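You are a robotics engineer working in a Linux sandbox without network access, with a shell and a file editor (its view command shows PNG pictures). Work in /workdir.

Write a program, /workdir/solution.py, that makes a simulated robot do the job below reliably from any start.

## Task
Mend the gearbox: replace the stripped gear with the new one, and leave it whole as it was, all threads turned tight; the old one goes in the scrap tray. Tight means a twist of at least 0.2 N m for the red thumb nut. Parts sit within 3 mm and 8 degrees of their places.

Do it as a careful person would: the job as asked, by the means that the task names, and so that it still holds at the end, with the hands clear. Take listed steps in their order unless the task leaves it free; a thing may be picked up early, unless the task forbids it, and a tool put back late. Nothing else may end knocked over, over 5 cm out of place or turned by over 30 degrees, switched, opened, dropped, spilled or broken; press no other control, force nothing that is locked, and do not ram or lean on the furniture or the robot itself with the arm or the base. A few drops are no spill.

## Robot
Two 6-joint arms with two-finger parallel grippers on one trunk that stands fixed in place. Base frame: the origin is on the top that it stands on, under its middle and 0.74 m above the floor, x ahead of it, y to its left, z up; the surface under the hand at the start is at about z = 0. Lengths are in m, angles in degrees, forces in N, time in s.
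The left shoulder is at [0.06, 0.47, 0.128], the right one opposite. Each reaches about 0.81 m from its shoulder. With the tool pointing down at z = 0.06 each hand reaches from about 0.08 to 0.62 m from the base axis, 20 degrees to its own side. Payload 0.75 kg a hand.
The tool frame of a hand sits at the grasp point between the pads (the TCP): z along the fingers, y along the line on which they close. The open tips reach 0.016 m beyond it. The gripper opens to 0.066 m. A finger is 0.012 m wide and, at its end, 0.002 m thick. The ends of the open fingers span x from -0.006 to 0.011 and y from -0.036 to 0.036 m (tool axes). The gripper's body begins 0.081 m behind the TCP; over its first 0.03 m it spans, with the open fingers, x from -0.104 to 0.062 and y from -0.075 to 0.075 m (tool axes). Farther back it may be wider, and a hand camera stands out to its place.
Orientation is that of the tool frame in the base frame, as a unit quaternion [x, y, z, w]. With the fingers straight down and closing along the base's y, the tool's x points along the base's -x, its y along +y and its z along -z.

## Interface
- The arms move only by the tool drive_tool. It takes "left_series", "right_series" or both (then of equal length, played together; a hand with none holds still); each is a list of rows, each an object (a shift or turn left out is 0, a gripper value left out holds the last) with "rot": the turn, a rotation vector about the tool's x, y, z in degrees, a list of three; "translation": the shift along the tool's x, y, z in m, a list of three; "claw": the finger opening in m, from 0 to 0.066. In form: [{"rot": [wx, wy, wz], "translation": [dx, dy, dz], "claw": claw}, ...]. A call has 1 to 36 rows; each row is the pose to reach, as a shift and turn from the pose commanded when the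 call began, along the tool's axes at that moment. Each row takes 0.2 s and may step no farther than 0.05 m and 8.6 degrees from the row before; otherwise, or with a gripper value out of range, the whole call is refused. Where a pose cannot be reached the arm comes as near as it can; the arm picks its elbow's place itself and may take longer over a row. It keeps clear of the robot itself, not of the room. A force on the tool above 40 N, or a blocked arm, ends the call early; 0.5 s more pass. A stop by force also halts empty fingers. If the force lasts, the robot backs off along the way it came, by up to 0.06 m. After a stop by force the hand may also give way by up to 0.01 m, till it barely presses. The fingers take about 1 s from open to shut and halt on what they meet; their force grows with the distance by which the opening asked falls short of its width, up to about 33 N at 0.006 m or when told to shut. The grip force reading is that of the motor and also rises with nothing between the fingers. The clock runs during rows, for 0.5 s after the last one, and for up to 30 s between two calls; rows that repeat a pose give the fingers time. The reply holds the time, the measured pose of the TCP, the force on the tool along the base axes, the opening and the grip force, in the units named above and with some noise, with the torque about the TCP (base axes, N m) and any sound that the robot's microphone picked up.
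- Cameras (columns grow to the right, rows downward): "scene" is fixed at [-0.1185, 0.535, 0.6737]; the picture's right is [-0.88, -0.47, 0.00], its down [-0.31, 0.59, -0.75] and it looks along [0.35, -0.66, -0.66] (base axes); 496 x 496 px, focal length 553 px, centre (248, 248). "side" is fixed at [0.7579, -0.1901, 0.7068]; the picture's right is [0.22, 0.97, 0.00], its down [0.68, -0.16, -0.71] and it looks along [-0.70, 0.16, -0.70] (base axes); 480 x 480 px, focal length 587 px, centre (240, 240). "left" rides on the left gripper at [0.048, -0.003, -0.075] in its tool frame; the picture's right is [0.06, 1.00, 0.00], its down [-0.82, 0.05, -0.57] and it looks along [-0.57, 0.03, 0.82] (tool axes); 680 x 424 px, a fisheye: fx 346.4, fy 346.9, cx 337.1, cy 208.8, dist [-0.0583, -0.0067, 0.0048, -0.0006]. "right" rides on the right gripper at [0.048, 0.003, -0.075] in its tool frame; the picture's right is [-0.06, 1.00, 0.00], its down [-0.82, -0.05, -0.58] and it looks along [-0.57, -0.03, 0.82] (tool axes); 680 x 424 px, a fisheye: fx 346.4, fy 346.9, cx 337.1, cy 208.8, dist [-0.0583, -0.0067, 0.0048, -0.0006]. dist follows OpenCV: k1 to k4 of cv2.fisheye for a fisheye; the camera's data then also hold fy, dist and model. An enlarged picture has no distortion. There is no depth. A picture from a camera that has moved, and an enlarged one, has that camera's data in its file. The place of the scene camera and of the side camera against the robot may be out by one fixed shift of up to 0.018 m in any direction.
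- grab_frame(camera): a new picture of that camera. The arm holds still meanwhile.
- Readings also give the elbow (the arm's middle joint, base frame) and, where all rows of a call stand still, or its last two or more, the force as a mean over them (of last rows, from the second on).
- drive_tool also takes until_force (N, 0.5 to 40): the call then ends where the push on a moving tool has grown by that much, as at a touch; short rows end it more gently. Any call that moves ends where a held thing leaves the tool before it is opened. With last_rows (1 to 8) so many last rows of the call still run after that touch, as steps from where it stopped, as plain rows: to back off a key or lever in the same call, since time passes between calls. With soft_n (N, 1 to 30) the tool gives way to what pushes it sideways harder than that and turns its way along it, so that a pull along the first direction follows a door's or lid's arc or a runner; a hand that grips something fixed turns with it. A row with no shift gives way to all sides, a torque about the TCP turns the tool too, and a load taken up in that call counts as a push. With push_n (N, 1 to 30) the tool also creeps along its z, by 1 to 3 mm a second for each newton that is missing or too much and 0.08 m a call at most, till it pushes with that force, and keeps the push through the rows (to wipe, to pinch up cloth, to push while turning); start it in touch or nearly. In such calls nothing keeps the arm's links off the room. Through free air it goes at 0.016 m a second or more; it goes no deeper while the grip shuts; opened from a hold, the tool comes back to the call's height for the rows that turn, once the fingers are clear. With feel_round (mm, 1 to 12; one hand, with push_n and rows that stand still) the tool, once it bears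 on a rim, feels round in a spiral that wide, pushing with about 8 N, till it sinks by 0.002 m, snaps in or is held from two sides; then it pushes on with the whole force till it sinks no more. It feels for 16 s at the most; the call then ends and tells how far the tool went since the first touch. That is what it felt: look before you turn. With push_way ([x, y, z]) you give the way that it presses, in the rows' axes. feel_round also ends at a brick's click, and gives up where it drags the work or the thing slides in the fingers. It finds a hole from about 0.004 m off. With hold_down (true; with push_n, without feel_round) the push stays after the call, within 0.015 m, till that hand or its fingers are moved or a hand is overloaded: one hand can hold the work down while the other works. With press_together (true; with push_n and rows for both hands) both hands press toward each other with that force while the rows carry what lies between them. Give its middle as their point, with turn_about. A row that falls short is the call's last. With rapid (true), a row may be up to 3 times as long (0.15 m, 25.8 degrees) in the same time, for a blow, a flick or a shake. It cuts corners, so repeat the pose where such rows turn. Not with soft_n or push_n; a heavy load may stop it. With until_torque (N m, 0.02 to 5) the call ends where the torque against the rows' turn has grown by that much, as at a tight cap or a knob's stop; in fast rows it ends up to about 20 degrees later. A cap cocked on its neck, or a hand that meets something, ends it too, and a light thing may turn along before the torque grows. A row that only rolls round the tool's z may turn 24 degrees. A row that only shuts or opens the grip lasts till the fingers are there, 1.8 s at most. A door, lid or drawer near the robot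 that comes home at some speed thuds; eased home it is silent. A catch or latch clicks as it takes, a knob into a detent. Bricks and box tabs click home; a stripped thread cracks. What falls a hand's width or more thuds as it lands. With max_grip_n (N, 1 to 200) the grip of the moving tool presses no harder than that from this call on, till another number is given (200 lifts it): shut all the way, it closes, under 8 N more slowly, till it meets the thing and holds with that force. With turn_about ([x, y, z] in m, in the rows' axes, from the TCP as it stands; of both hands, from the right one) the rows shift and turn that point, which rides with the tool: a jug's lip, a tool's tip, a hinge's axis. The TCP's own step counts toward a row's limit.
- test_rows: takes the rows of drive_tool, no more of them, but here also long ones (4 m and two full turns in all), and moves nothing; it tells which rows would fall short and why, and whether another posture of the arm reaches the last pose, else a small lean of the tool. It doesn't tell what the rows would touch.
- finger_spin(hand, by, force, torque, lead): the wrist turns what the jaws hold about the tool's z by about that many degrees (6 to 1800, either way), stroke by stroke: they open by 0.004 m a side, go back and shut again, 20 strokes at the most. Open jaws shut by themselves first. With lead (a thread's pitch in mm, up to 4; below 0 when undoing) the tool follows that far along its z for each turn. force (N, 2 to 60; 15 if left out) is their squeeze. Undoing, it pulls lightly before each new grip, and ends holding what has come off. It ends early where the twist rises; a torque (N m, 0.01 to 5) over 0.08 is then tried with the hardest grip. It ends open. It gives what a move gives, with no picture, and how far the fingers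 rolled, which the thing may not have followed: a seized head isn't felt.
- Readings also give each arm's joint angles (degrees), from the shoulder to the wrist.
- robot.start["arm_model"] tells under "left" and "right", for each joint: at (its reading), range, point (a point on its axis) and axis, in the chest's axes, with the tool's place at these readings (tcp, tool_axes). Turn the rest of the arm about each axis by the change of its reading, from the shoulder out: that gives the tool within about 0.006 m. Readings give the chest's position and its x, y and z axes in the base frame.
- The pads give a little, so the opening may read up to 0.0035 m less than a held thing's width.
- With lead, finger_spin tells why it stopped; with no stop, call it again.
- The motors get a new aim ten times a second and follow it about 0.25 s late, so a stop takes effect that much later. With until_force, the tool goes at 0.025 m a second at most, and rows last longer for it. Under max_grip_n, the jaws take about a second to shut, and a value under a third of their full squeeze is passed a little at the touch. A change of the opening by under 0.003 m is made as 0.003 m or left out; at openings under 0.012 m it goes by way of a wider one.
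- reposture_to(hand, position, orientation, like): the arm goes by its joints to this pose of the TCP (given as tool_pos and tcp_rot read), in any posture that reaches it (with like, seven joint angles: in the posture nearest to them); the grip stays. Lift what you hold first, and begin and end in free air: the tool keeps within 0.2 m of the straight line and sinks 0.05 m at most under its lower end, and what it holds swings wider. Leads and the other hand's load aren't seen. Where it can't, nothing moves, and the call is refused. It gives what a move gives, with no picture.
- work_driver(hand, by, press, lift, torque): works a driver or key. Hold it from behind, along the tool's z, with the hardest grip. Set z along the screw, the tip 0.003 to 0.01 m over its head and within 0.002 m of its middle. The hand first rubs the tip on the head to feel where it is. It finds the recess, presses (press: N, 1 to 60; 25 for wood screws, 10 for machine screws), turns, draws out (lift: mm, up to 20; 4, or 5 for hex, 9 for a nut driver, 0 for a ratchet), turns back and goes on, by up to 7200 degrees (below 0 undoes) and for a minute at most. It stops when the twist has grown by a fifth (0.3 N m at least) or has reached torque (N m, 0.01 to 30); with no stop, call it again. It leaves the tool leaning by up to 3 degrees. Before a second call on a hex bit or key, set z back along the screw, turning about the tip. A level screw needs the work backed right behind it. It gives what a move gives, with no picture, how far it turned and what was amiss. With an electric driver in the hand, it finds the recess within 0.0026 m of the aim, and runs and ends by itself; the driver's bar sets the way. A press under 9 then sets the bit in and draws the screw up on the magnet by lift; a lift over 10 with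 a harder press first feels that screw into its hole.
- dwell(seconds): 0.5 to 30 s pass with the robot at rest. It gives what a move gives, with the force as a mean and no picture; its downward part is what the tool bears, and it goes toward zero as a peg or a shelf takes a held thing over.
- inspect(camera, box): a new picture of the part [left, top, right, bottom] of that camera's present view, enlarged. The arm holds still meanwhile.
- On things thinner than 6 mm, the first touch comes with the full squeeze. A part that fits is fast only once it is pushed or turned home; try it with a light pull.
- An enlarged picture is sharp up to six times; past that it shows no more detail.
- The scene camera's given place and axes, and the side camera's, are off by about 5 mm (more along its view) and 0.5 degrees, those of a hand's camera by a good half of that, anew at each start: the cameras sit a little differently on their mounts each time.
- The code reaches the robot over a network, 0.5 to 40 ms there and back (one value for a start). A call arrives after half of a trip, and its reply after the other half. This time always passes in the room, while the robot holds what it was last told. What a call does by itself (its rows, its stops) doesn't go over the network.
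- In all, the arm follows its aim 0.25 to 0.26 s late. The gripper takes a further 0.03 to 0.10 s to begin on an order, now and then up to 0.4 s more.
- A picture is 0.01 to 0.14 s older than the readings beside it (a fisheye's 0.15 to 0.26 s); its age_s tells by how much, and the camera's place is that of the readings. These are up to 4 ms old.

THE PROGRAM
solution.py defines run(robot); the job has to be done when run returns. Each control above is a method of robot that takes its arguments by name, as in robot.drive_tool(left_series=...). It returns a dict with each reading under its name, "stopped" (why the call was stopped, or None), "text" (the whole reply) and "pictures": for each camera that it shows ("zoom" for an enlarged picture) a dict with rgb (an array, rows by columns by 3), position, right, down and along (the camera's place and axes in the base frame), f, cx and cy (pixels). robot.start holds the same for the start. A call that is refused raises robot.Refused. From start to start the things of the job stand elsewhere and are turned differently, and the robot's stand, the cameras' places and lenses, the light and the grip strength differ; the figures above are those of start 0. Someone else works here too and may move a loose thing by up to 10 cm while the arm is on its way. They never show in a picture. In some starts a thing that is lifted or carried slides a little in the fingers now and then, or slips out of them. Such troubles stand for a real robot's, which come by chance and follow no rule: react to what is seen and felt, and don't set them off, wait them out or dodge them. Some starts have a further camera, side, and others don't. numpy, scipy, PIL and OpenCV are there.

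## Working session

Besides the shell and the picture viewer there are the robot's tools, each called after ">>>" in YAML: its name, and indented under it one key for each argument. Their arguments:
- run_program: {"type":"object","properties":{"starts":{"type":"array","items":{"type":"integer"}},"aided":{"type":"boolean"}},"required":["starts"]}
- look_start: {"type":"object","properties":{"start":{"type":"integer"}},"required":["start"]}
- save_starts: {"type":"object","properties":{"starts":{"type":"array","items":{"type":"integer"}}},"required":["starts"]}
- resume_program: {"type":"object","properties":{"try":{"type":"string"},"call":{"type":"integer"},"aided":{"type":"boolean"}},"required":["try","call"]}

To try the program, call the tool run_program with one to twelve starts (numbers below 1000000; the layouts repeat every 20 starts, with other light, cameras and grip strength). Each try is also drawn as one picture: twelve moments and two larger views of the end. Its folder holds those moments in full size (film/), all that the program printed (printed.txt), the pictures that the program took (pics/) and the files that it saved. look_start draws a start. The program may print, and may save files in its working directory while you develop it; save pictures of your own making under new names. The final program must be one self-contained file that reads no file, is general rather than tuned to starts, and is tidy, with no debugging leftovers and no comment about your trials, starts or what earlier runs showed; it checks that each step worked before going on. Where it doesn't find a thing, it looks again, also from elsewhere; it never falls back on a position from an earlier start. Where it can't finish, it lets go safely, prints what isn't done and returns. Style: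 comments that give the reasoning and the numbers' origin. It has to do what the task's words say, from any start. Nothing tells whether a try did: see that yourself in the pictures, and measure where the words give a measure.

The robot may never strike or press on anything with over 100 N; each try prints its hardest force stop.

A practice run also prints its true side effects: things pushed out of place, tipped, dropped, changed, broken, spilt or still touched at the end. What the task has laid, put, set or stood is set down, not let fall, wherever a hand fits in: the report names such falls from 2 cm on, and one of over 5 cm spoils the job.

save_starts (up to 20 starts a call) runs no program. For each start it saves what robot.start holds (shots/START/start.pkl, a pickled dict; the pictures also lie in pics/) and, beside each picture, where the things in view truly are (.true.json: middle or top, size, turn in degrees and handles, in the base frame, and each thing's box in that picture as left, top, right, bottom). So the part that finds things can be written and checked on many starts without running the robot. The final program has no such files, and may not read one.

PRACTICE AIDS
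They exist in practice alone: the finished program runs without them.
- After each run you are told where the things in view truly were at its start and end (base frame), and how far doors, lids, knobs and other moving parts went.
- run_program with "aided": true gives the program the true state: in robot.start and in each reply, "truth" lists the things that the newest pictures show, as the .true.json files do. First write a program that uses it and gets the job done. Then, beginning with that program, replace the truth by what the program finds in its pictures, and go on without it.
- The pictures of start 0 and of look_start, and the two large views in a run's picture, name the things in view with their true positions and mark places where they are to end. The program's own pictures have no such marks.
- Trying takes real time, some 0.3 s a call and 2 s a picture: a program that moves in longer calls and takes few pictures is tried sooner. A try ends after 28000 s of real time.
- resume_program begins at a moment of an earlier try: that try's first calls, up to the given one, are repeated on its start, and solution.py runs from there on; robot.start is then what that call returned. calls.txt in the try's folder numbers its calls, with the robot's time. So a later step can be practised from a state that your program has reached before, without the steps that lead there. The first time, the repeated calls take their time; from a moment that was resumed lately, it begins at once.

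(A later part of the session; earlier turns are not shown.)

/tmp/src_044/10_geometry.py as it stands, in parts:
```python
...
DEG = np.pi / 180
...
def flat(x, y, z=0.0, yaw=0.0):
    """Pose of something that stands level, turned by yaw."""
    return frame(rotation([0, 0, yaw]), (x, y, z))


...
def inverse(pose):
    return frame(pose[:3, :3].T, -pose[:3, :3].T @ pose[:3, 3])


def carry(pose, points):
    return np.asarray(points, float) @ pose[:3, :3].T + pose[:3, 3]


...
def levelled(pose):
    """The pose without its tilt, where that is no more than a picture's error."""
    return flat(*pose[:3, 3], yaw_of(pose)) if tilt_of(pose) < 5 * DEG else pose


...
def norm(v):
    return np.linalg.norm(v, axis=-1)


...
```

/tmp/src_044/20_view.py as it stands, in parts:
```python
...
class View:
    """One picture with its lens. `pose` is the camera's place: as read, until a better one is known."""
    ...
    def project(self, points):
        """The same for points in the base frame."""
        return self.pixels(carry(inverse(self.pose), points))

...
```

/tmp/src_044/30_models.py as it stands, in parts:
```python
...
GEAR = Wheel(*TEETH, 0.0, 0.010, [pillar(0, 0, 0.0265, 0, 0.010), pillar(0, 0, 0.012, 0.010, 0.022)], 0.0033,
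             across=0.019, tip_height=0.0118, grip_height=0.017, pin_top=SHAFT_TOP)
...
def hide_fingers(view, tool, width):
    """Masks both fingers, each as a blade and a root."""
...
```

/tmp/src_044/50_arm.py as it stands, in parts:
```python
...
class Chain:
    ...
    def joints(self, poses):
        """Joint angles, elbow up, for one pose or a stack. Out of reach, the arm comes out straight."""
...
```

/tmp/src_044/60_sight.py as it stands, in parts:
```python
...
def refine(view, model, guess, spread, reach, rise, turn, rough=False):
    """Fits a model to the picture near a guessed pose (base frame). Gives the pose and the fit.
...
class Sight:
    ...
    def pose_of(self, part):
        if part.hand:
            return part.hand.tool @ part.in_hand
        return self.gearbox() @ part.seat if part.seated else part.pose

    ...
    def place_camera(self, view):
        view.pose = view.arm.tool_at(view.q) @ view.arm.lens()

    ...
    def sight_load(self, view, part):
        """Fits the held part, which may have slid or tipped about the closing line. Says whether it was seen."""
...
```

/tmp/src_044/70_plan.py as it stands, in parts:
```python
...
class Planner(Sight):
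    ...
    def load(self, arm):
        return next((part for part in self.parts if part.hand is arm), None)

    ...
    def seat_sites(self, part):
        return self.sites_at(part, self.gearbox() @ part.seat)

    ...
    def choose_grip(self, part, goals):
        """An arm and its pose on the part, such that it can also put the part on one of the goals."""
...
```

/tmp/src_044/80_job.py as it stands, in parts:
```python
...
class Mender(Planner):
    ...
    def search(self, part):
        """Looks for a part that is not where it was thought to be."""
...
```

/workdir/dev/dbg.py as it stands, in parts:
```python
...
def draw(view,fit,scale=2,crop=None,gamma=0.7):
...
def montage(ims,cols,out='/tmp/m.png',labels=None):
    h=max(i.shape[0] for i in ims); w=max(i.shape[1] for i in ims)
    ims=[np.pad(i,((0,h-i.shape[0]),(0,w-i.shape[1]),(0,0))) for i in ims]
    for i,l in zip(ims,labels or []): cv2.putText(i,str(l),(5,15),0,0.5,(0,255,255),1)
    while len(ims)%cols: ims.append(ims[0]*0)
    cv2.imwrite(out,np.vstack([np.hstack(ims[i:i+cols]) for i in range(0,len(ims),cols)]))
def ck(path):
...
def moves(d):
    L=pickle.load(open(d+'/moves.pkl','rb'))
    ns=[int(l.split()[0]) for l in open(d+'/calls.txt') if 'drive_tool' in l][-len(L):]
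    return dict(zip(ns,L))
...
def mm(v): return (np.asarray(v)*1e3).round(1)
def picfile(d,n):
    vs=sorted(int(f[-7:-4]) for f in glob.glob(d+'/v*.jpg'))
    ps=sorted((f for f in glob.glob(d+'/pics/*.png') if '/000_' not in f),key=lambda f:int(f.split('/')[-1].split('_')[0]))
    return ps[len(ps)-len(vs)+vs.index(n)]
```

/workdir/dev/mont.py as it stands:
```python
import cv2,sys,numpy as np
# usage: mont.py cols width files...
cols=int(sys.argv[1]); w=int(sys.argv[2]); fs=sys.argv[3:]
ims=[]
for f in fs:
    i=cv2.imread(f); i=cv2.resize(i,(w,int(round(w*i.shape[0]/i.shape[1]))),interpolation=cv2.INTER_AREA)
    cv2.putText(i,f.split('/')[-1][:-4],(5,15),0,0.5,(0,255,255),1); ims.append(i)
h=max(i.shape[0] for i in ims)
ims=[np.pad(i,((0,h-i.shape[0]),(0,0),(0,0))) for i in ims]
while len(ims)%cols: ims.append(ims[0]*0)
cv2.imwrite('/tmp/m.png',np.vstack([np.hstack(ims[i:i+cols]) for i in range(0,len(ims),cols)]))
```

```bash
cd /workdir/runs/044_start148/pics; python3 /workdir/dev/mont.py 3 600 332_right.png 344_right.png 347_right.png 350_right.png 354_right.png 357_right.png 362_right.png 372_right.png 376_right.png 379_right.png 390_right.png 397_right.png; sed -n 285,352p ../calls.txt | tr '\n' ';'; python3 - <<'EOF'
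import json
for n in '332 344 347 350 354 357 362 372 376 379 390 397'.split():
    d=json.load(open(n+'_right.json')); print(n,[round(x,3) for x in d['position']],[round(x,2) for x in d['along']])
EOF
```

```text
285 774.6 s grab_frame;286 776.5 s drive_tool;287 777.6 s drive_tool;288 779.4 s drive_tool;289 780.5 s drive_tool;290 781.6 s drive_tool;291 782.7 s drive_tool;292 783.8 s drive_tool;293 784.9 s drive_tool;294 786.9 s drive_tool;295 790.6 s drive_tool;296 791.6 s dwell;297 791.6 s grab_frame;298 796.4 s drive_tool;299 797.4 s dwell;300 797.4 s grab_frame;301 801.6 s drive_tool;302 802.6 s dwell;303 802.6 s grab_frame;304 806.5 s drive_tool;305 807.5 s dwell;306 807.5 s grab_frame;307 811.4 s drive_tool;308 812.4 s dwell;309 812.5 s grab_frame;310 816.6 s drive_tool;311 818.4 s drive_tool;312 824.3 s drive_tool;313 825.3 s dwell;314 825.3 s grab_frame;315 829.8 s drive_tool;316 831.7 s drive_tool;317 833.4 s drive_tool;318 834.7 s drive_tool;319 836.3 s drive_tool;320 838.2 s drive_tool;321 840.2 s drive_tool;322 846.3 s drive_tool;323 847.3 s dwell;324 847.3 s grab_frame;325 851.8 s drive_tool;326 852.8 s dwell;327 852.8 s grab_frame;328 856.9 s drive_tool;329 857.9 s dwell;330 857.9 s grab_frame;331 861.8 s drive_tool;332 862.8 s dwell;333 862.8 s grab_frame;334 866.8 s drive_tool;335 867.8 s dwell;336 867.8 s grab_frame;337 872.0 s drive_tool;338 873.6 s drive_tool;339 877.6 s drive_tool;340 878.6 s dwell;341 878.6 s grab_frame;342 883.4 s drive_tool;343 885.3 s drive_tool;344 887.0 s drive_tool;345 889.0 s drive_tool;346 893.1 s drive_tool;347 894.1 s dwell;348 894.1 s grab_frame;349 898.8 s drive_tool;350 900.0 s drive_tool;351 901.1 s drive_tool;352 902.2 s drive_tool;332 [0.101, -0.152, 0.097] [-0.73, 0.66, -0.21]
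344 [0.238, -0.013, 0.146] [-0.97, 0.07, -0.21]
347 [0.24, -0.014, 0.137] [-0.98, 0.07, -0.21]
350 [0.241, -0.014, 0.138] [-0.97, 0.07, -0.21]
354 [0.241, -0.014, 0.138] [-0.97, 0.07, -0.21]
357 [0.241, -0.014, 0.138] [-0.97, 0.07, -0.21]
362 [0.331, -0.451, 0.152] [0.19, 0.96, -0.2]
372 [0.24, -0.015, 0.143] [-0.97, 0.07, -0.21]
376 [0.24, -0.014, 0.138] [-0.97, 0.07, -0.21]
379 [0.24, -0.013, 0.139] [-0.98, 0.07, -0.21]
390 [0.149, -0.258, 0.152] [-0.92, -0.31, -0.23]
397 [0.238, -0.012, 0.144] [-0.98, 0.08, -0.21]
```

View /tmp/m.png

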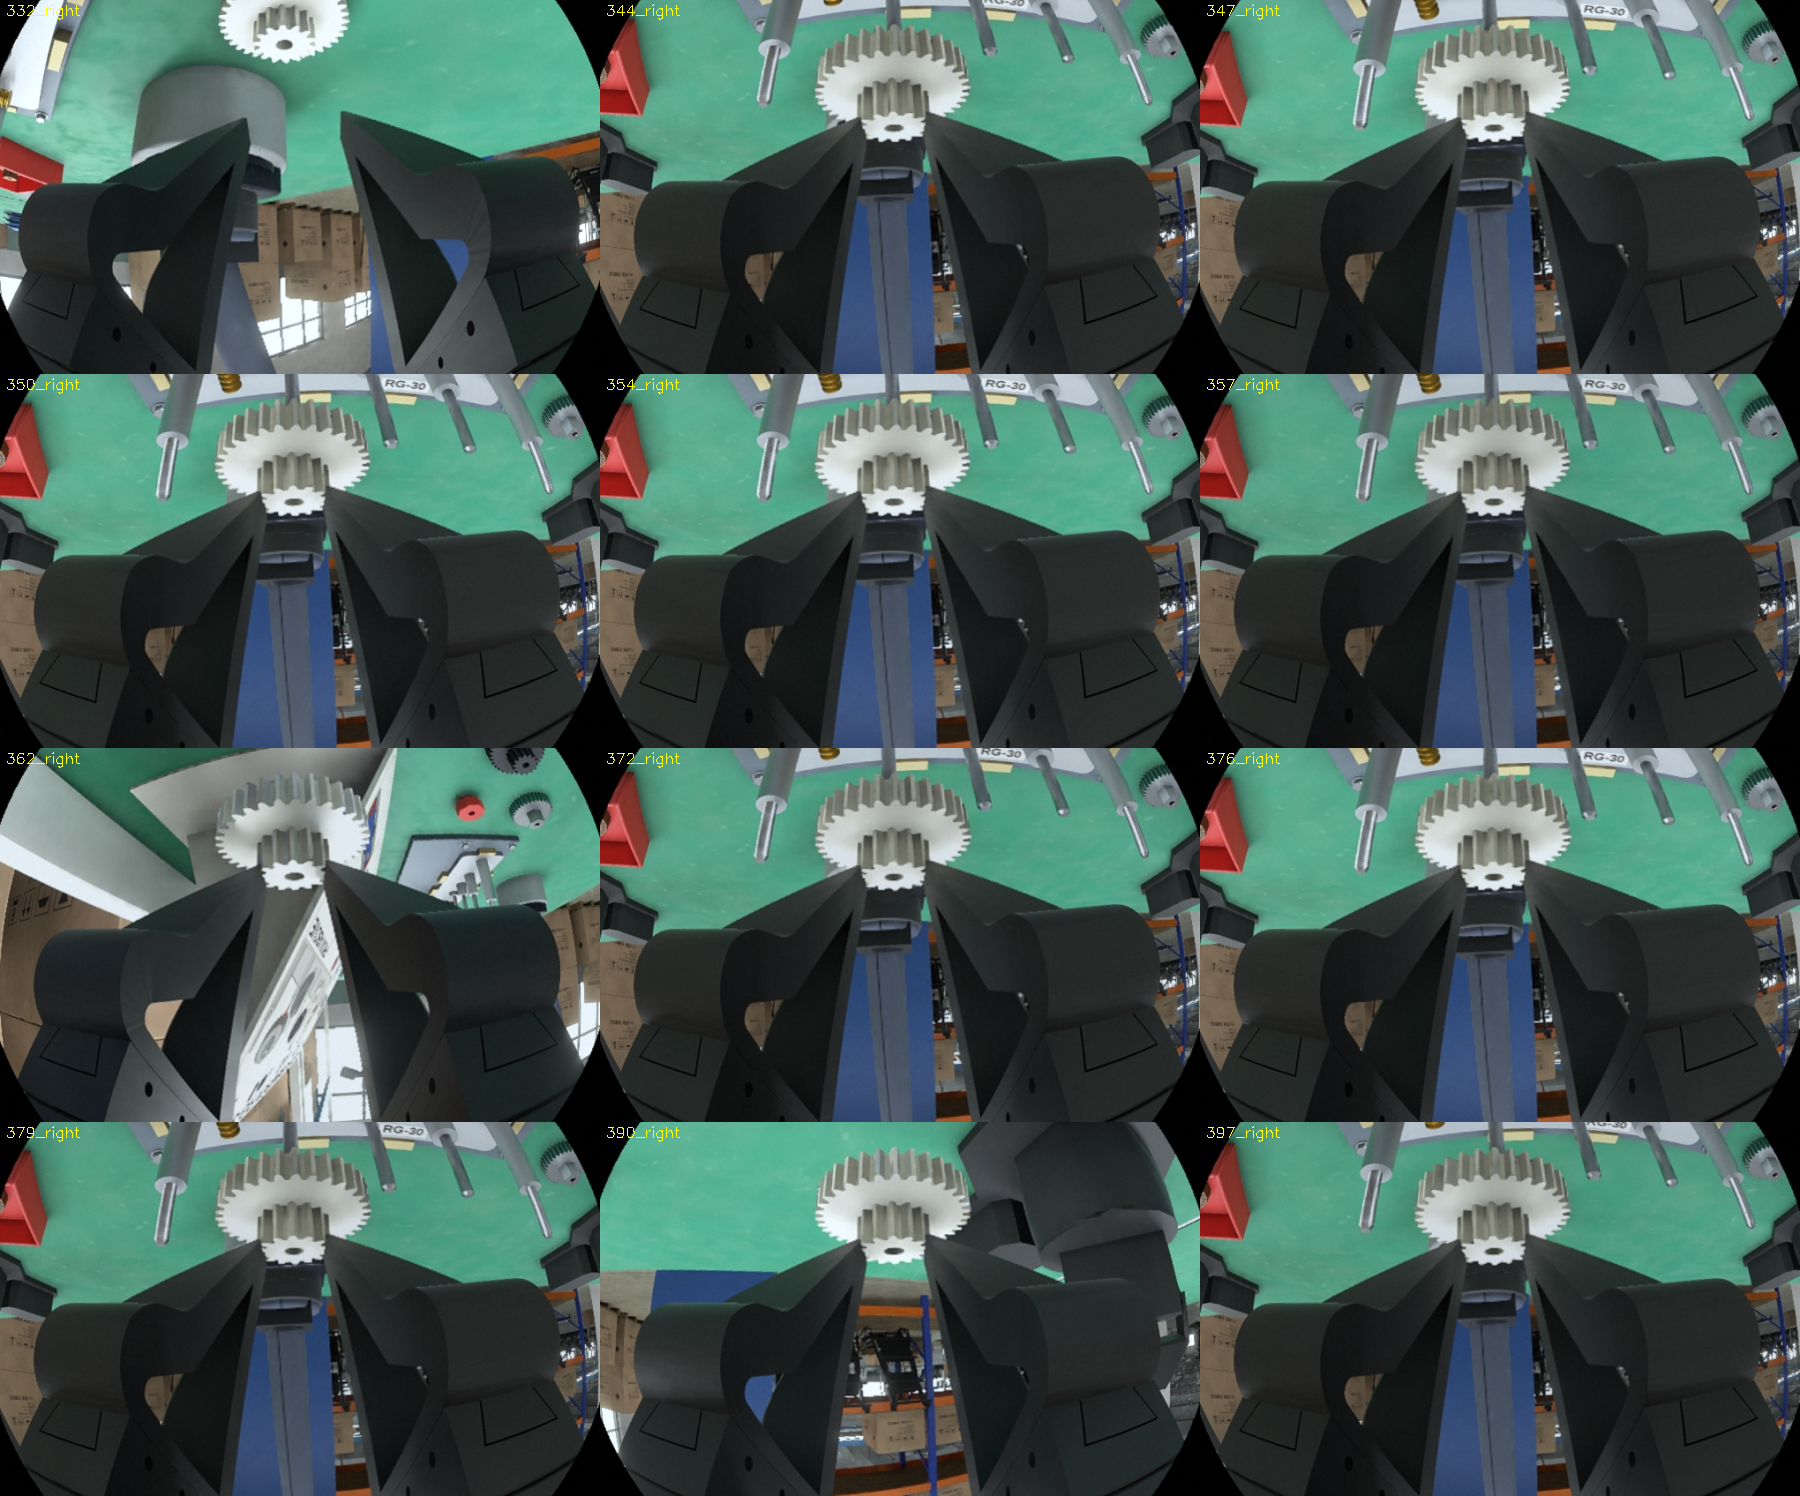

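```bash
cd /workdir/dev; export OMP_NUM_THREADS=1 OPENBLAS_NUM_THREADS=1; cat > /tmp/t.py <<'EOF'
exec(open('/workdir/dev/dbg.py').read())
ims=[]
d='/workdir/runs/045_start148'
M=ck(d+'/ck_07.pkl')
for p in M.parts: p.askew=False
part=M.new
arm,tool=M.choose_grip(part,M.seat_sites(part)); planned=inverse(tool)@levelled(part.pose)
planned=planned@flat(0,0,0,0)
for f in ['/workdir/runs/044_start148/pics/344_right','/workdir/runs/044_start148/pics/390_right',picfile(d,296)]:
    p=load(f); v=View(p); q=arm.chain.joints(v.pose@inverse(arm.mount)); arm.q=q
    v.arm,v.q,v.width=arm,q,0.019
    M.place_camera(v); hide_fingers(v,arm.tool,v.width)
    part.seated=False; part.hand=arm; part.in_hand=planned.copy()
    M.sight_load(v,part)
    c0=v.project(M.pose_of(part)[:3,3]); crop=(c0[0]-140,0,c0[0]+140,200)
    ims.append(draw(v,v.fits[-1],2,crop,1))
    pose,fit=refine(v,GEAR,arm.tool@planned,np.r_[[0.004]*3,[3*DEG]*2,30*DEG],0.016,0.012,np.pi)
    print(fit.share,fit.met,mm((inverse(arm.tool@planned)@pose)[:3,3]),mm((inverse(arm.tool)@pose-planned)[:3,3]),np.arccos(pose[:3,2]@(arm.tool@planned)[:3,2])/DEG, mm(carry(inverse(pose),v.pose[:3,3])))
    ims.append(draw(v,fit,2,crop,1))
montage(ims,2)
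EOF
timeout 500 python3 /tmp/t.py
```

```text
   load new gear 0.88 [3.7 0.  4.4] tilt 0.3 w 19.0 2
0.896774193548387 139 [-0.3  0.2 -5.8] [3.7 0.  4.5] 0.36681573165927384 [ 70.6 -58.   61.3]
   load new gear 0.97 [3.8 0.3 3.9] tilt 1.1 w 19.0 2
0.9615384615384616 150 [-0.1 -0.2 -5.5] [3.8 0.3 4. ] 1.0820883884406025 [ 70.6 -59.2  59.2]
   load new gear 0.85 [ 0.  -0.1  0.6] tilt 0.1 w 19.0 1
0.8601398601398601 123 [-0.3  0.3 -0.5] [ 0.  -0.1  0.6] 0.13239613475648662 [ 70.8 -58.3  55.6]
```

View /tmp/m.png

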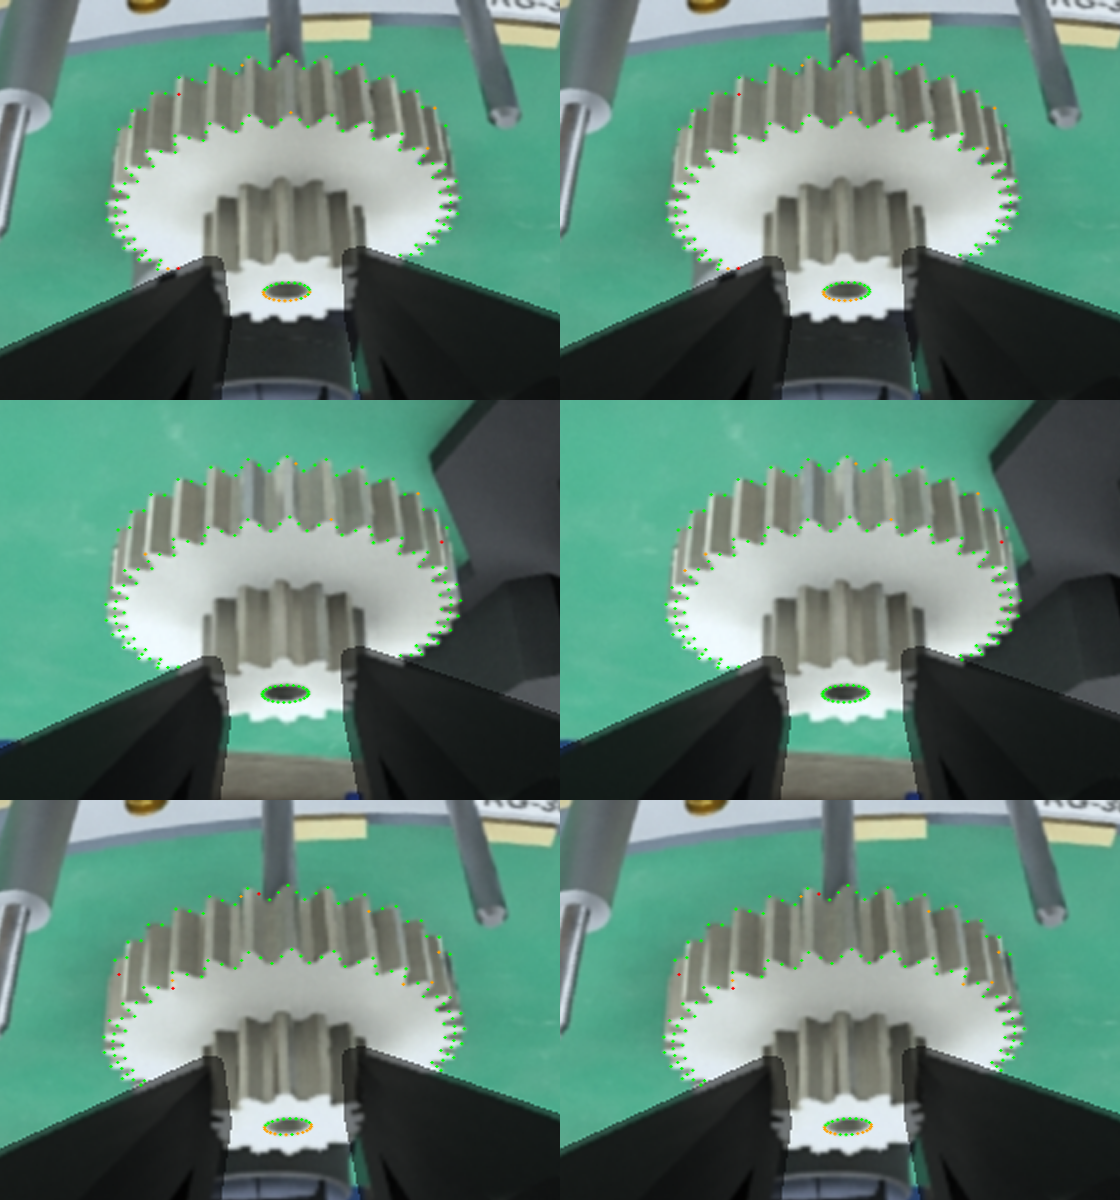

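```bash
cd /workdir/dev; export OMP_NUM_THREADS=1 OPENBLAS_NUM_THREADS=1; cat > /tmp/t.py <<'EOF'
exec(open('/workdir/dev/dbg.py').read())
d='/workdir/runs/045_start148'
M=ck(d+'/ck_07.pkl')
for p in M.parts: p.askew=False
part=M.new
arm,tool=M.choose_grip(part,M.seat_sites(part)); planned=inverse(tool)@levelled(part.pose)
for f in ['/workdir/runs/044_start148/pics/344_right']:
  for dz in (-0.002,-0.001,0,0.001,0.002,0.004):
   for yaw in (0,0.3,1.1):
    p=load(f); v=View(p); q=arm.chain.joints(v.pose@inverse(arm.mount)); arm.q=q
    v.arm,v.q,v.width=arm,q,0.019
    M.place_camera(v); hide_fingers(v,arm.tool,v.width)
    part.seated=False; part.hand=arm; part.in_hand=planned@flat(0,0,dz,yaw)
    t=time.process_time(); print(dz,yaw,end=' '); M.sight_load(v,part); print('      t %.1f'%(time.process_time()-t))
EOF
timeout 500 python3 /tmp/t.py | paste - -
```

```text
-0.002 0    load new gear 0.89 [2.3 0.  2.9] tilt 0.4 w 19.0 2	      t 1.2
-0.002 0.3    load new gear 0.9 [2.3 0.  2.9] tilt 0.4 w 19.0 2	      t 1.3
-0.002 1.1    load new gear 0.89 [2.3 0.  2.9] tilt 0.4 w 19.0 2	      t 1.3
-0.001 0    load new gear 0.89 [3.  0.  3.7] tilt 0.3 w 19.0 2	      t 1.2
-0.001 0.3    load new gear 0.9 [3.  0.  3.7] tilt 0.4 w 19.0 2	      t 1.2
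-0.001 1.1    load new gear 0.88 [3.  0.  3.7] tilt 0.4 w 19.0 2	      t 1.3
0 0    load new gear 0.88 [3.7 0.  4.4] tilt 0.3 w 19.0 2	      t 1.2
0 0.3    load new gear 0.88 [3.7 0.1 4.4] tilt 0.4 w 19.0 2	      t 1.2
0 1.1    load new gear 0.89 [3.7 0.1 4.4] tilt 0.4 w 19.0 2	      t 1.2
0.001 0    load new gear 0.88 [4.4 0.1 5.1] tilt 0.4 w 19.0 2	      t 1.3
0.001 0.3    load new gear 0.88 [4.4 0.  5.1] tilt 0.3 w 19.0 2	      t 1.3
0.001 1.1    load new gear 0.44 [1.4 0.9 2.8] tilt 8.3 w 19.0 10	      t 4.1
0.002 0    load new gear 0.59 [ 4.8 -0.1  4.6] tilt 1.8 w 19.0 10	      t 4.3
0.002 0.3    load new gear 0.41 [-0.6  0.4  4.3] tilt 22.4 w 19.0 10	      t 4.3
0.002 1.1    load new gear 0.39 [ 0.4 -0.4  4.4] tilt 12.2 w 19.0 10	      t 3.8
0.004 0    load new gear 0.37 [-0.6  0.9  3.4] tilt 29.1 w 19.0 10	      t 4.4
0.004 0.3    load new gear 0.36 [-0.3 -0.   0. ] tilt 0.2 w 19.0 10	      t 4.3
0.004 1.1    load new gear 0.38 [-1.5  0.4  3.1] tilt 21.7 w 19.0 10	      t 4.3
```

```bash
cd /workdir; grep -H "   load " runs/0{3[0-5],4[1-5]}_*/log.txt | python3 -c "
import sys,re,numpy as np
for l in sys.stdin:
    m=re.search(r'runs/(\w+)/log.txt:\[(\d+) \d+\]\s+load (.*?) (\d\.\d+) \[(.*?)\] tilt ([\d.]+) w ([\d.]+) ?(\d*)',l)
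    if not m: continue
    v=np.array(m[5].split(),float)
    if np.linalg.norm(v)>2.5 or float(m[6])>4: print(m[1],m[2],m[3],m[4],v,m[6],m[8])
"
```

```text
030_start22 258 new gear 0.94 [-0.2  0.1  5.3] 0.2 
030_start22 279 middle gear 0.92 [ 0.2 -0.3  3.4] 0.1 
030_start23 409 bridge 0.93 [ 0.  -1.   3.8] 0.3 
030_start27 121 first nut 0.73 [-1.8 -0.1  2.1] 0.3 
030_start28 113 first nut 0.73 [-1.6 -0.1  2.2] 0.6 
031_start36 181 bridge 0.95 [-0.4 -0.1  2.7] 0.4 
033_start20 97 first nut 0.89 [-0.5 -0.4  5.3] 0.8 1
033_start20 294 middle gear 0.92 [0.  1.  3.6] 0.2 1
033_start20 325 output gear 0.89 [ 1.9  0.1 -0.4] 8.4 3
033_start34 117 first nut 0.93 [ 0.9  0.2 -0.2] 4.2 3
035_start47 222 output gear 0.95 [ 0.2 -0.   6.5] 0.1 1
041_start102 335 new gear 0.85 [-0.1 -0.4  3.7] 0.3 10
042_start108 428 middle gear 0.92 [1.8 0.2 3.9] 0.8 1
042_start111 184 second nut 0.91 [ 0.8 -0.   4.7] 2.1 1
043_start119 352 first nut 0.87 [ 0.9 -0.  -0.1] 4.2 3
043_start120 298 middle gear 0.89 [0.1 1.5 6.1] 0.4 1
043_start121 356 first nut 0.95 [ 1.1 -0.5 -0.5] 4.1 3
043_start122 92 first nut 0.94 [ 1.3  0.1 -0.8] 4.1 3
043_start124 184 bridge 0.94 [-0.6 -0.3  2.7] 0.2 1
043_start125 179 bridge 0.92 [-0.3  0.2  3.6] 0.6 1
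043_start127 232 output gear 0.97 [-0.1 -0.7  3.3] 0.4 1
043_start51 203 second nut 0.88 [ 1.   0.2 -1.3] 4.3 3
043_start51 207 second nut 0.82 [-1.3  0.   0.8] 5.0 10
045_start141 298 middle gear 0.9 [-0.6  0.1  5.1] 0.4 1
```

```bash
cd /workdir; for x in 119:352 121:356 122:92 51:203; do r=${x%:*}; n=${x#*:}; grep -v "  v[0-9]\|twist" runs/043_start$r/log.txt | grep -A9 "^\[$n " | head -10; echo; done; python3 dev/mont.py 2 800 runs/043_start119/v352.jpg runs/043_start121/v356.jpg runs/043_start122/v092.jpg runs/043_start51/v203.jpg
```

```text
[352 721]    load first nut 0.87 [ 0.9 -0.  -0.1] tilt 4.2 w 26.1 3
[352 721] TROUBLE the first nut has tipped in the fingers
[352 721] put_on first nut left
[354 725] TROUBLE the left hand fell short of its place
[354 725] put_on first nut left
[359 730]    load first nut 0.9 [-0.3 -0.1  0.2] tilt 1.5 w 26.1 1
[367 741]    caught -8.7 [-0.5  0.9  2.6] True
[370 745]    lowered -0.0 [ 0.7 -0.8 12.9]
[374 749]    part first nut 0.92 [-0.   0.2  6. ] z 80.0
[374 749]       on pin [0.  0.1 5.8]

[356 801]    load first nut 0.95 [ 1.1 -0.5 -0.5] tilt 4.1 w 26.5 3
[356 801] TROUBLE the first nut has tipped in the fingers
[356 801] put_on first nut left
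[360 806]    load first nut 0.92 [-0.3 -0.1  0.2] tilt 1.0 w 26.5 1
[363 812]    caught -11.6 [ 1.8 -0.1  8. ] True
[366 816]    lowered 0.4 [ 0.   2.  19.2]
[370 820]    part first nut 0.87 [ 0.1 -0.1  6.3] z 80.3
[370 820]       on pin [ 0.1 -0.   6.5]
[370 820] straddle first nut None
[373 825]    part first nut 0.82 [ 0.1 -0.2  6.3] z 80.3

[92 213]    load first nut 0.94 [ 1.3  0.1 -0.8] tilt 4.1 w 25.9 3
[92 213] TROUBLE the first nut has tipped in the fingers
[92 213] set_down first nut left
[96 218]    load first nut 0.91 [ 0.   0.  -0.3] tilt 0.6 w 25.9 1
[100 225]    lowered 1.0 [-1.1  1.  13.8]
[104 229]    part first nut 0.94 [ 0.5 -1.3  0.8] z 0.8
[104 229] CK 02 call 104 t 229.0
[104 229] straddle second nut None
[109 243]    part second nut 0.8 [-0.3 -0.3  0.1] z 74.1
[109 243]       on pin [-0.1 -0.1 -0.5]

[203 622]    load second nut 0.88 [ 1.   0.2 -1.3] tilt 4.3 w 26.4 3
[203 622] TROUBLE the second nut has tipped in the fingers
[203 622] set_down second nut right
[207 627]    load second nut 0.82 [-1.3  0.   0.8] tilt 5.0 w 26.4 10
[207 627] TROUBLE the second nut has tipped in the fingers
[207 627] set_down second nut right
[211 634]    load second nut 0.86 [ 0.1  0.  -0.1] tilt 0.2 w 26.4 1
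[215 641]    lowered -0.7 [-5.9 -6.1 17.4]
[219 645]    part second nut 0.94 [-0.1 -0.2  0.3] z 0.3
[219 645] CK 03 call 219 t 645.0
```

View /tmp/m.png

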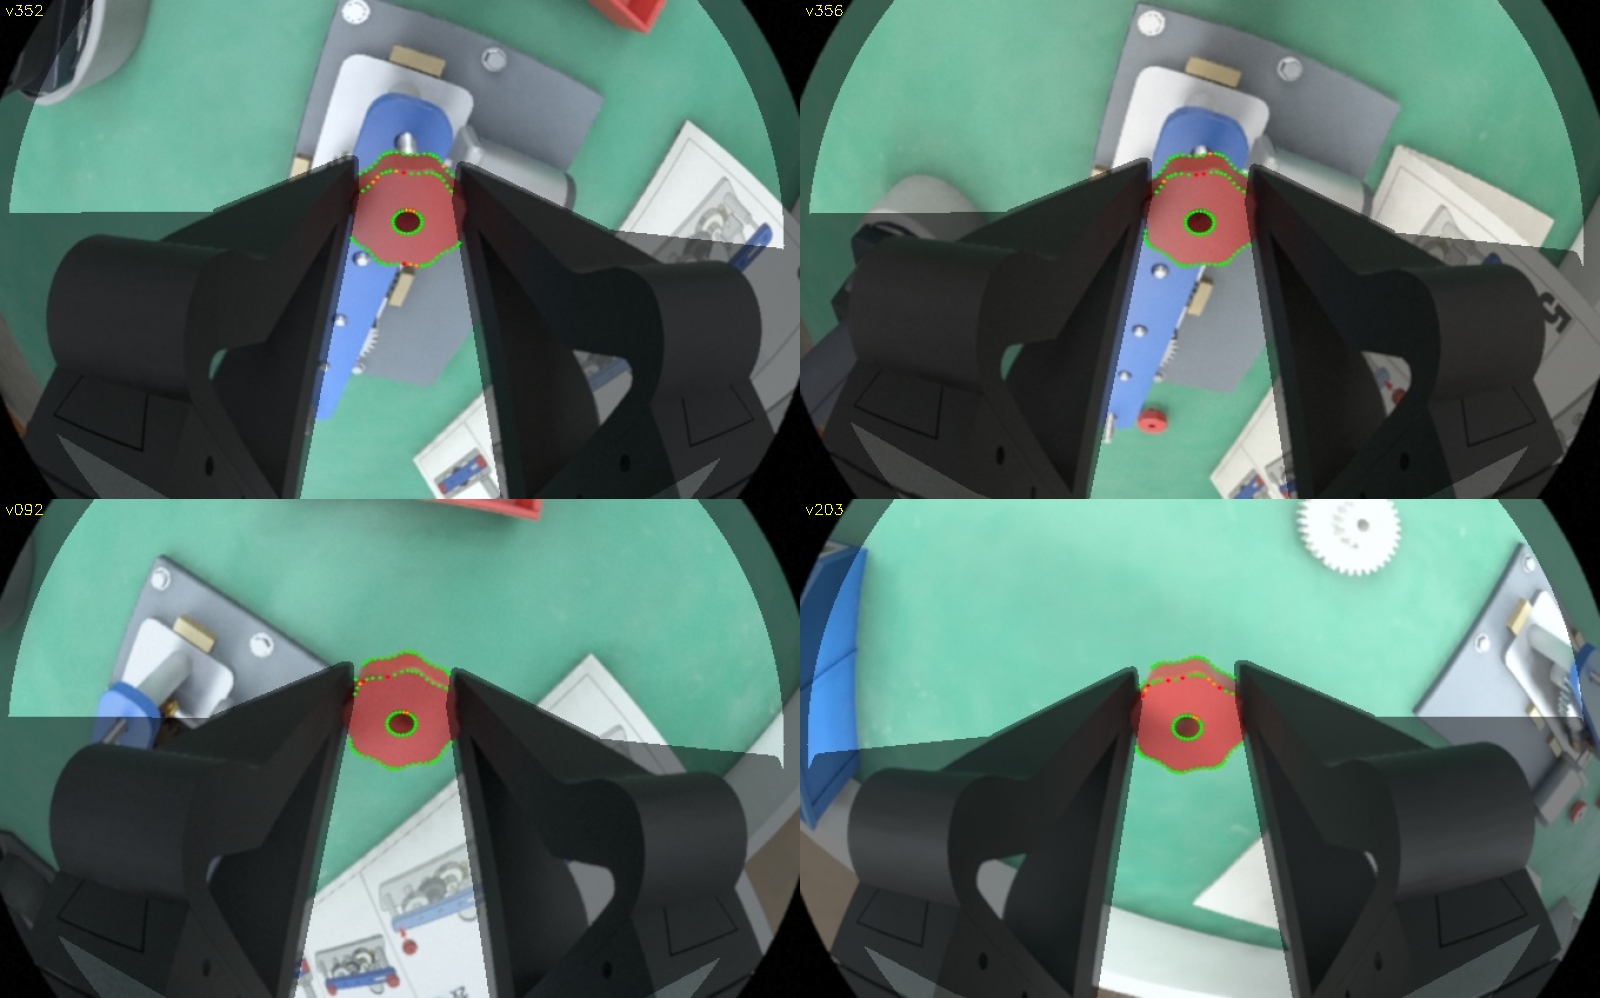

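```bash
cd /workdir/dev; export OMP_NUM_THREADS=1 OPENBLAS_NUM_THREADS=1; sed -n 348,360p ../runs/043_start119/calls.txt; cat > /tmp/t.py <<'EOF'
exec(open('/workdir/dev/dbg.py').read())
d='/workdir/runs/043_start119'
M=ck(d+'/ck_11.pkl'); L=moves(d); a=M.arms[0]
for n in range(349,359):
    if n in L:
        s,path,q,f,t,w,st=L[n]; print(n,s,len(path),st,f,w)
        for p in path[[0,1,2,len(path)//2,-1]] if len(path)>4 else path: print('   ',np.degrees(p).round(1),mm(a.chain.pose(p)[:3,3]))
        print('  q',np.degrees(q).round(1),mm(a.chain.pose(q)[:3,3]))
EOF
python3 /tmp/t.py
```

```text
348 714.8 s drive_tool
349 716.8 s drive_tool
350 719.9 s drive_tool
351 720.9 s dwell
352 720.9 s grab_frame
353 722.9 s drive_tool
354 724.6 s drive_tool
355 725.9 s drive_tool
356 726.6 s reposture_to
357 728.8 s drive_tool
358 729.8 s dwell
359 729.8 s grab_frame
360 731.1 s drive_tool
349 left 8 None [ 0.6 -1.6 -5.3] 0.0261
    [ 39.8  20.7 101.5   3.8  56.1   2.3] [376.8 191.3  28.4]
    [ 39.8  20.1 101.2   3.8  56.4   2.3] [378.5 189.9  34.4]
    [ 39.8  18.3 100.    3.8  59.3   2.3] [377.7 190.   52.8]
    [39.8 15.1 97.1  3.8 65.4  2.3] [376.3 190.4  89.6]
    [39.8 11.6 91.1  3.8 74.9  2.3] [374.2 191.2 144.8]
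  q [39.8 13.8 92.3  3.8 74.3  2.3] [371.6 193.4 122.6]
350 left 14 None [1.  0.  3.3] 0.0261
    [39.8 11.6 91.1  3.8 74.9  2.3] [374.2 191.2 144.8]
    [40.  13.6 91.6  3.8 74.6  2.4] [372.5 190.9 127.6]
    [43.6 14.8 88.2  3.8 75.7  1.8] [363.2 163.7 136.1]
    [62.  24.2 73.4  3.8 80.9 -0.3] [273.7  40.3 137.9]
    [73.  29.9 65.7  3.8 83.  -1.5] [194.6 -16.5 129.5]
  q [72.8 30.2 65.7  3.8 83.1 -1.5] [196.5 -15.9 126.9]
353 left 2 None [-2.   6.5 -3.6] 0.0261
    [73.  29.9 65.7  3.8 83.  -1.5] [194.6 -16.5 129.5]
    [73.  28.5 64.1  3.8 84.4 -1.4] [195.4 -17.4 150.8]
  q [72.8 30.3 64.3  3.9 84.6 -1.4] [196.  -16.3 134. ]
354 left 7 None [  3.8 -10.8   1.4] 0.0261
    [73.  28.5 64.1  3.8 84.4 -1.4] [195.4 -17.4 150.8]
    [72.9 28.6 64.2  4.  84.5 -1.4] [194.9 -16.6 149. ]
    [72.8 26.9 67.6  4.2 80.8 -2.1] [195.3 -15.8 146.5]
    [72.7 25.2 70.5  4.4 77.6 -2.7] [195.3 -15.2 145.9]
    [72.7 26.7 71.4  4.4 76.5 -2.7] [195.5 -15.5 128.4]
  q [72.6 28.6 71.7  4.3 76.5 -2.6] [196.3 -13.7 110.1]
355 left 4 None [ 0.5 -1.4 -4.7] 0.0261
    [72.7 26.7 71.4  4.4 76.5 -2.7] [195.5 -15.5 128.4]
    [72.7 26.9 71.   4.4 76.8 -2.6] [195.7 -16.1 128.4]
    [72.7 26.6 69.6  4.4 78.6 -2.6] [195.5 -15.7 139.2]
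    [72.7 26.2 68.   4.4 80.5 -2.6] [195.3 -15.3 150.1]
  q [72.6 28.5 69.3  4.3 79.9 -2.6] [195.6 -12.  122.7]
357 left 9 None [  3.2 -12.4   1. ] 0.0261
    [72.6 27.1 69.   4.3 79.9 -2.6] [196.  -13.1 137.3]
    [72.8 26.9 68.9  4.1 79.9 -2.3] [194.9 -14.  139.5]
    [73.  26.  68.9  3.7 79.6  3.6] [194.8 -14.8 147.1]
    [73.4 25.6 69.8  2.8 78.5 15.3] [194.6 -15.3 146.5]
    [73.6 26.1 71.   2.4 76.8 21.1] [194.7 -15.9 135.5]
  q [73.5 28.1 71.6  2.5 76.5 20.8] [194.7 -14.5 114.5]
```

```bash
cd /workdir/dev; ls; ls src; wc -l src/*; grep -n "def sight_load" -A110 src/60_sight.py
```

```text
an1.py
an2.py
an3.py
ba0.py
ba1.py
base0.py
build.sh
dbg.py
drop.py
e1.py
e10.py
e11.py
e12.py
e13.py
e2.py
e3.py
e4.py
e5.py
e6.py
e7.py
e8.py
e9.py
ed.py
fall.py
final.sh
fing.py
fing2.py
fing3.py
full.py
geo.py
hv.py
hx.py
kin.py
last.sh
mksab.sh
mont.py
moved.py
mv.py
old
plan.py
plot.py
sab.py
src
t1.py
t2.py
tl.sh
xlib.py
10_geometry.py
20_view.py
30_models.py
50_arm.py
60_sight.py
70_plan.py
80_job.py
   154 src/10_geometry.py
   224 src/20_view.py
   235 src/30_models.py
   241 src/50_arm.py
   431 src/60_sight.py
   272 src/70_plan.py
   610 src/80_job.py
  2167 total
413:    def sight_load(self, view, part):
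414-        """Fits the held part, which may have slid or tipped about the closing line. Says whether it was seen."""
415-        tool, pivot = view.arm.tool, frame(at=carry(part.in_hand, part.model.grip_height * UP))
416-        finds = []
417-        for tip, reach in [(0, 0.003), (0, 0.008)] + [(tip * way, 0.005) for tip in (7, 14, 21, 28) for way in (1, -1)]:
418-            guess = tool @ pivot @ frame(about(1, tip * DEG)) @ inverse(pivot) @ part.in_hand
419-            finds.append(refine(view, part.model, guess, np.r_[[0.002] * 3, [3 * DEG] * 2, 30 * DEG], reach, reach,
420-                                2 * DEG if part.model is BRIDGE else np.pi))
421-            if finds[-1][1].share > 0.85:
422-                break
423-        pose, fit = max(finds, key=lambda find: find[1].share * (find[1].met >= 25))
424-        view.fits.append(fit)  # DEV
425-        # A white gear over the white case shows little of its rim: enough to confirm its pose, but not to change it.
426-        changed = norm(gap(pose, tool @ part.in_hand)[:3]) > 0.002
427-        seen = fit.share > (0.6 if changed else 0.45) and fit.met >= 25
428-        say("   load", part.name, round(fit.share, 2), mm(gap(inverse(tool) @ pose, part.in_hand)[:3]), "tilt", round(np.arccos(min(1, (inverse(tool) @ pose)[:3, 2] @ part.in_hand[:3, 2])) / DEG, 1), "w", mm(view.width), len(finds))  # DEV
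429-        if seen:
430-            part.in_hand = inverse(tool) @ pose
431-        return seen
```

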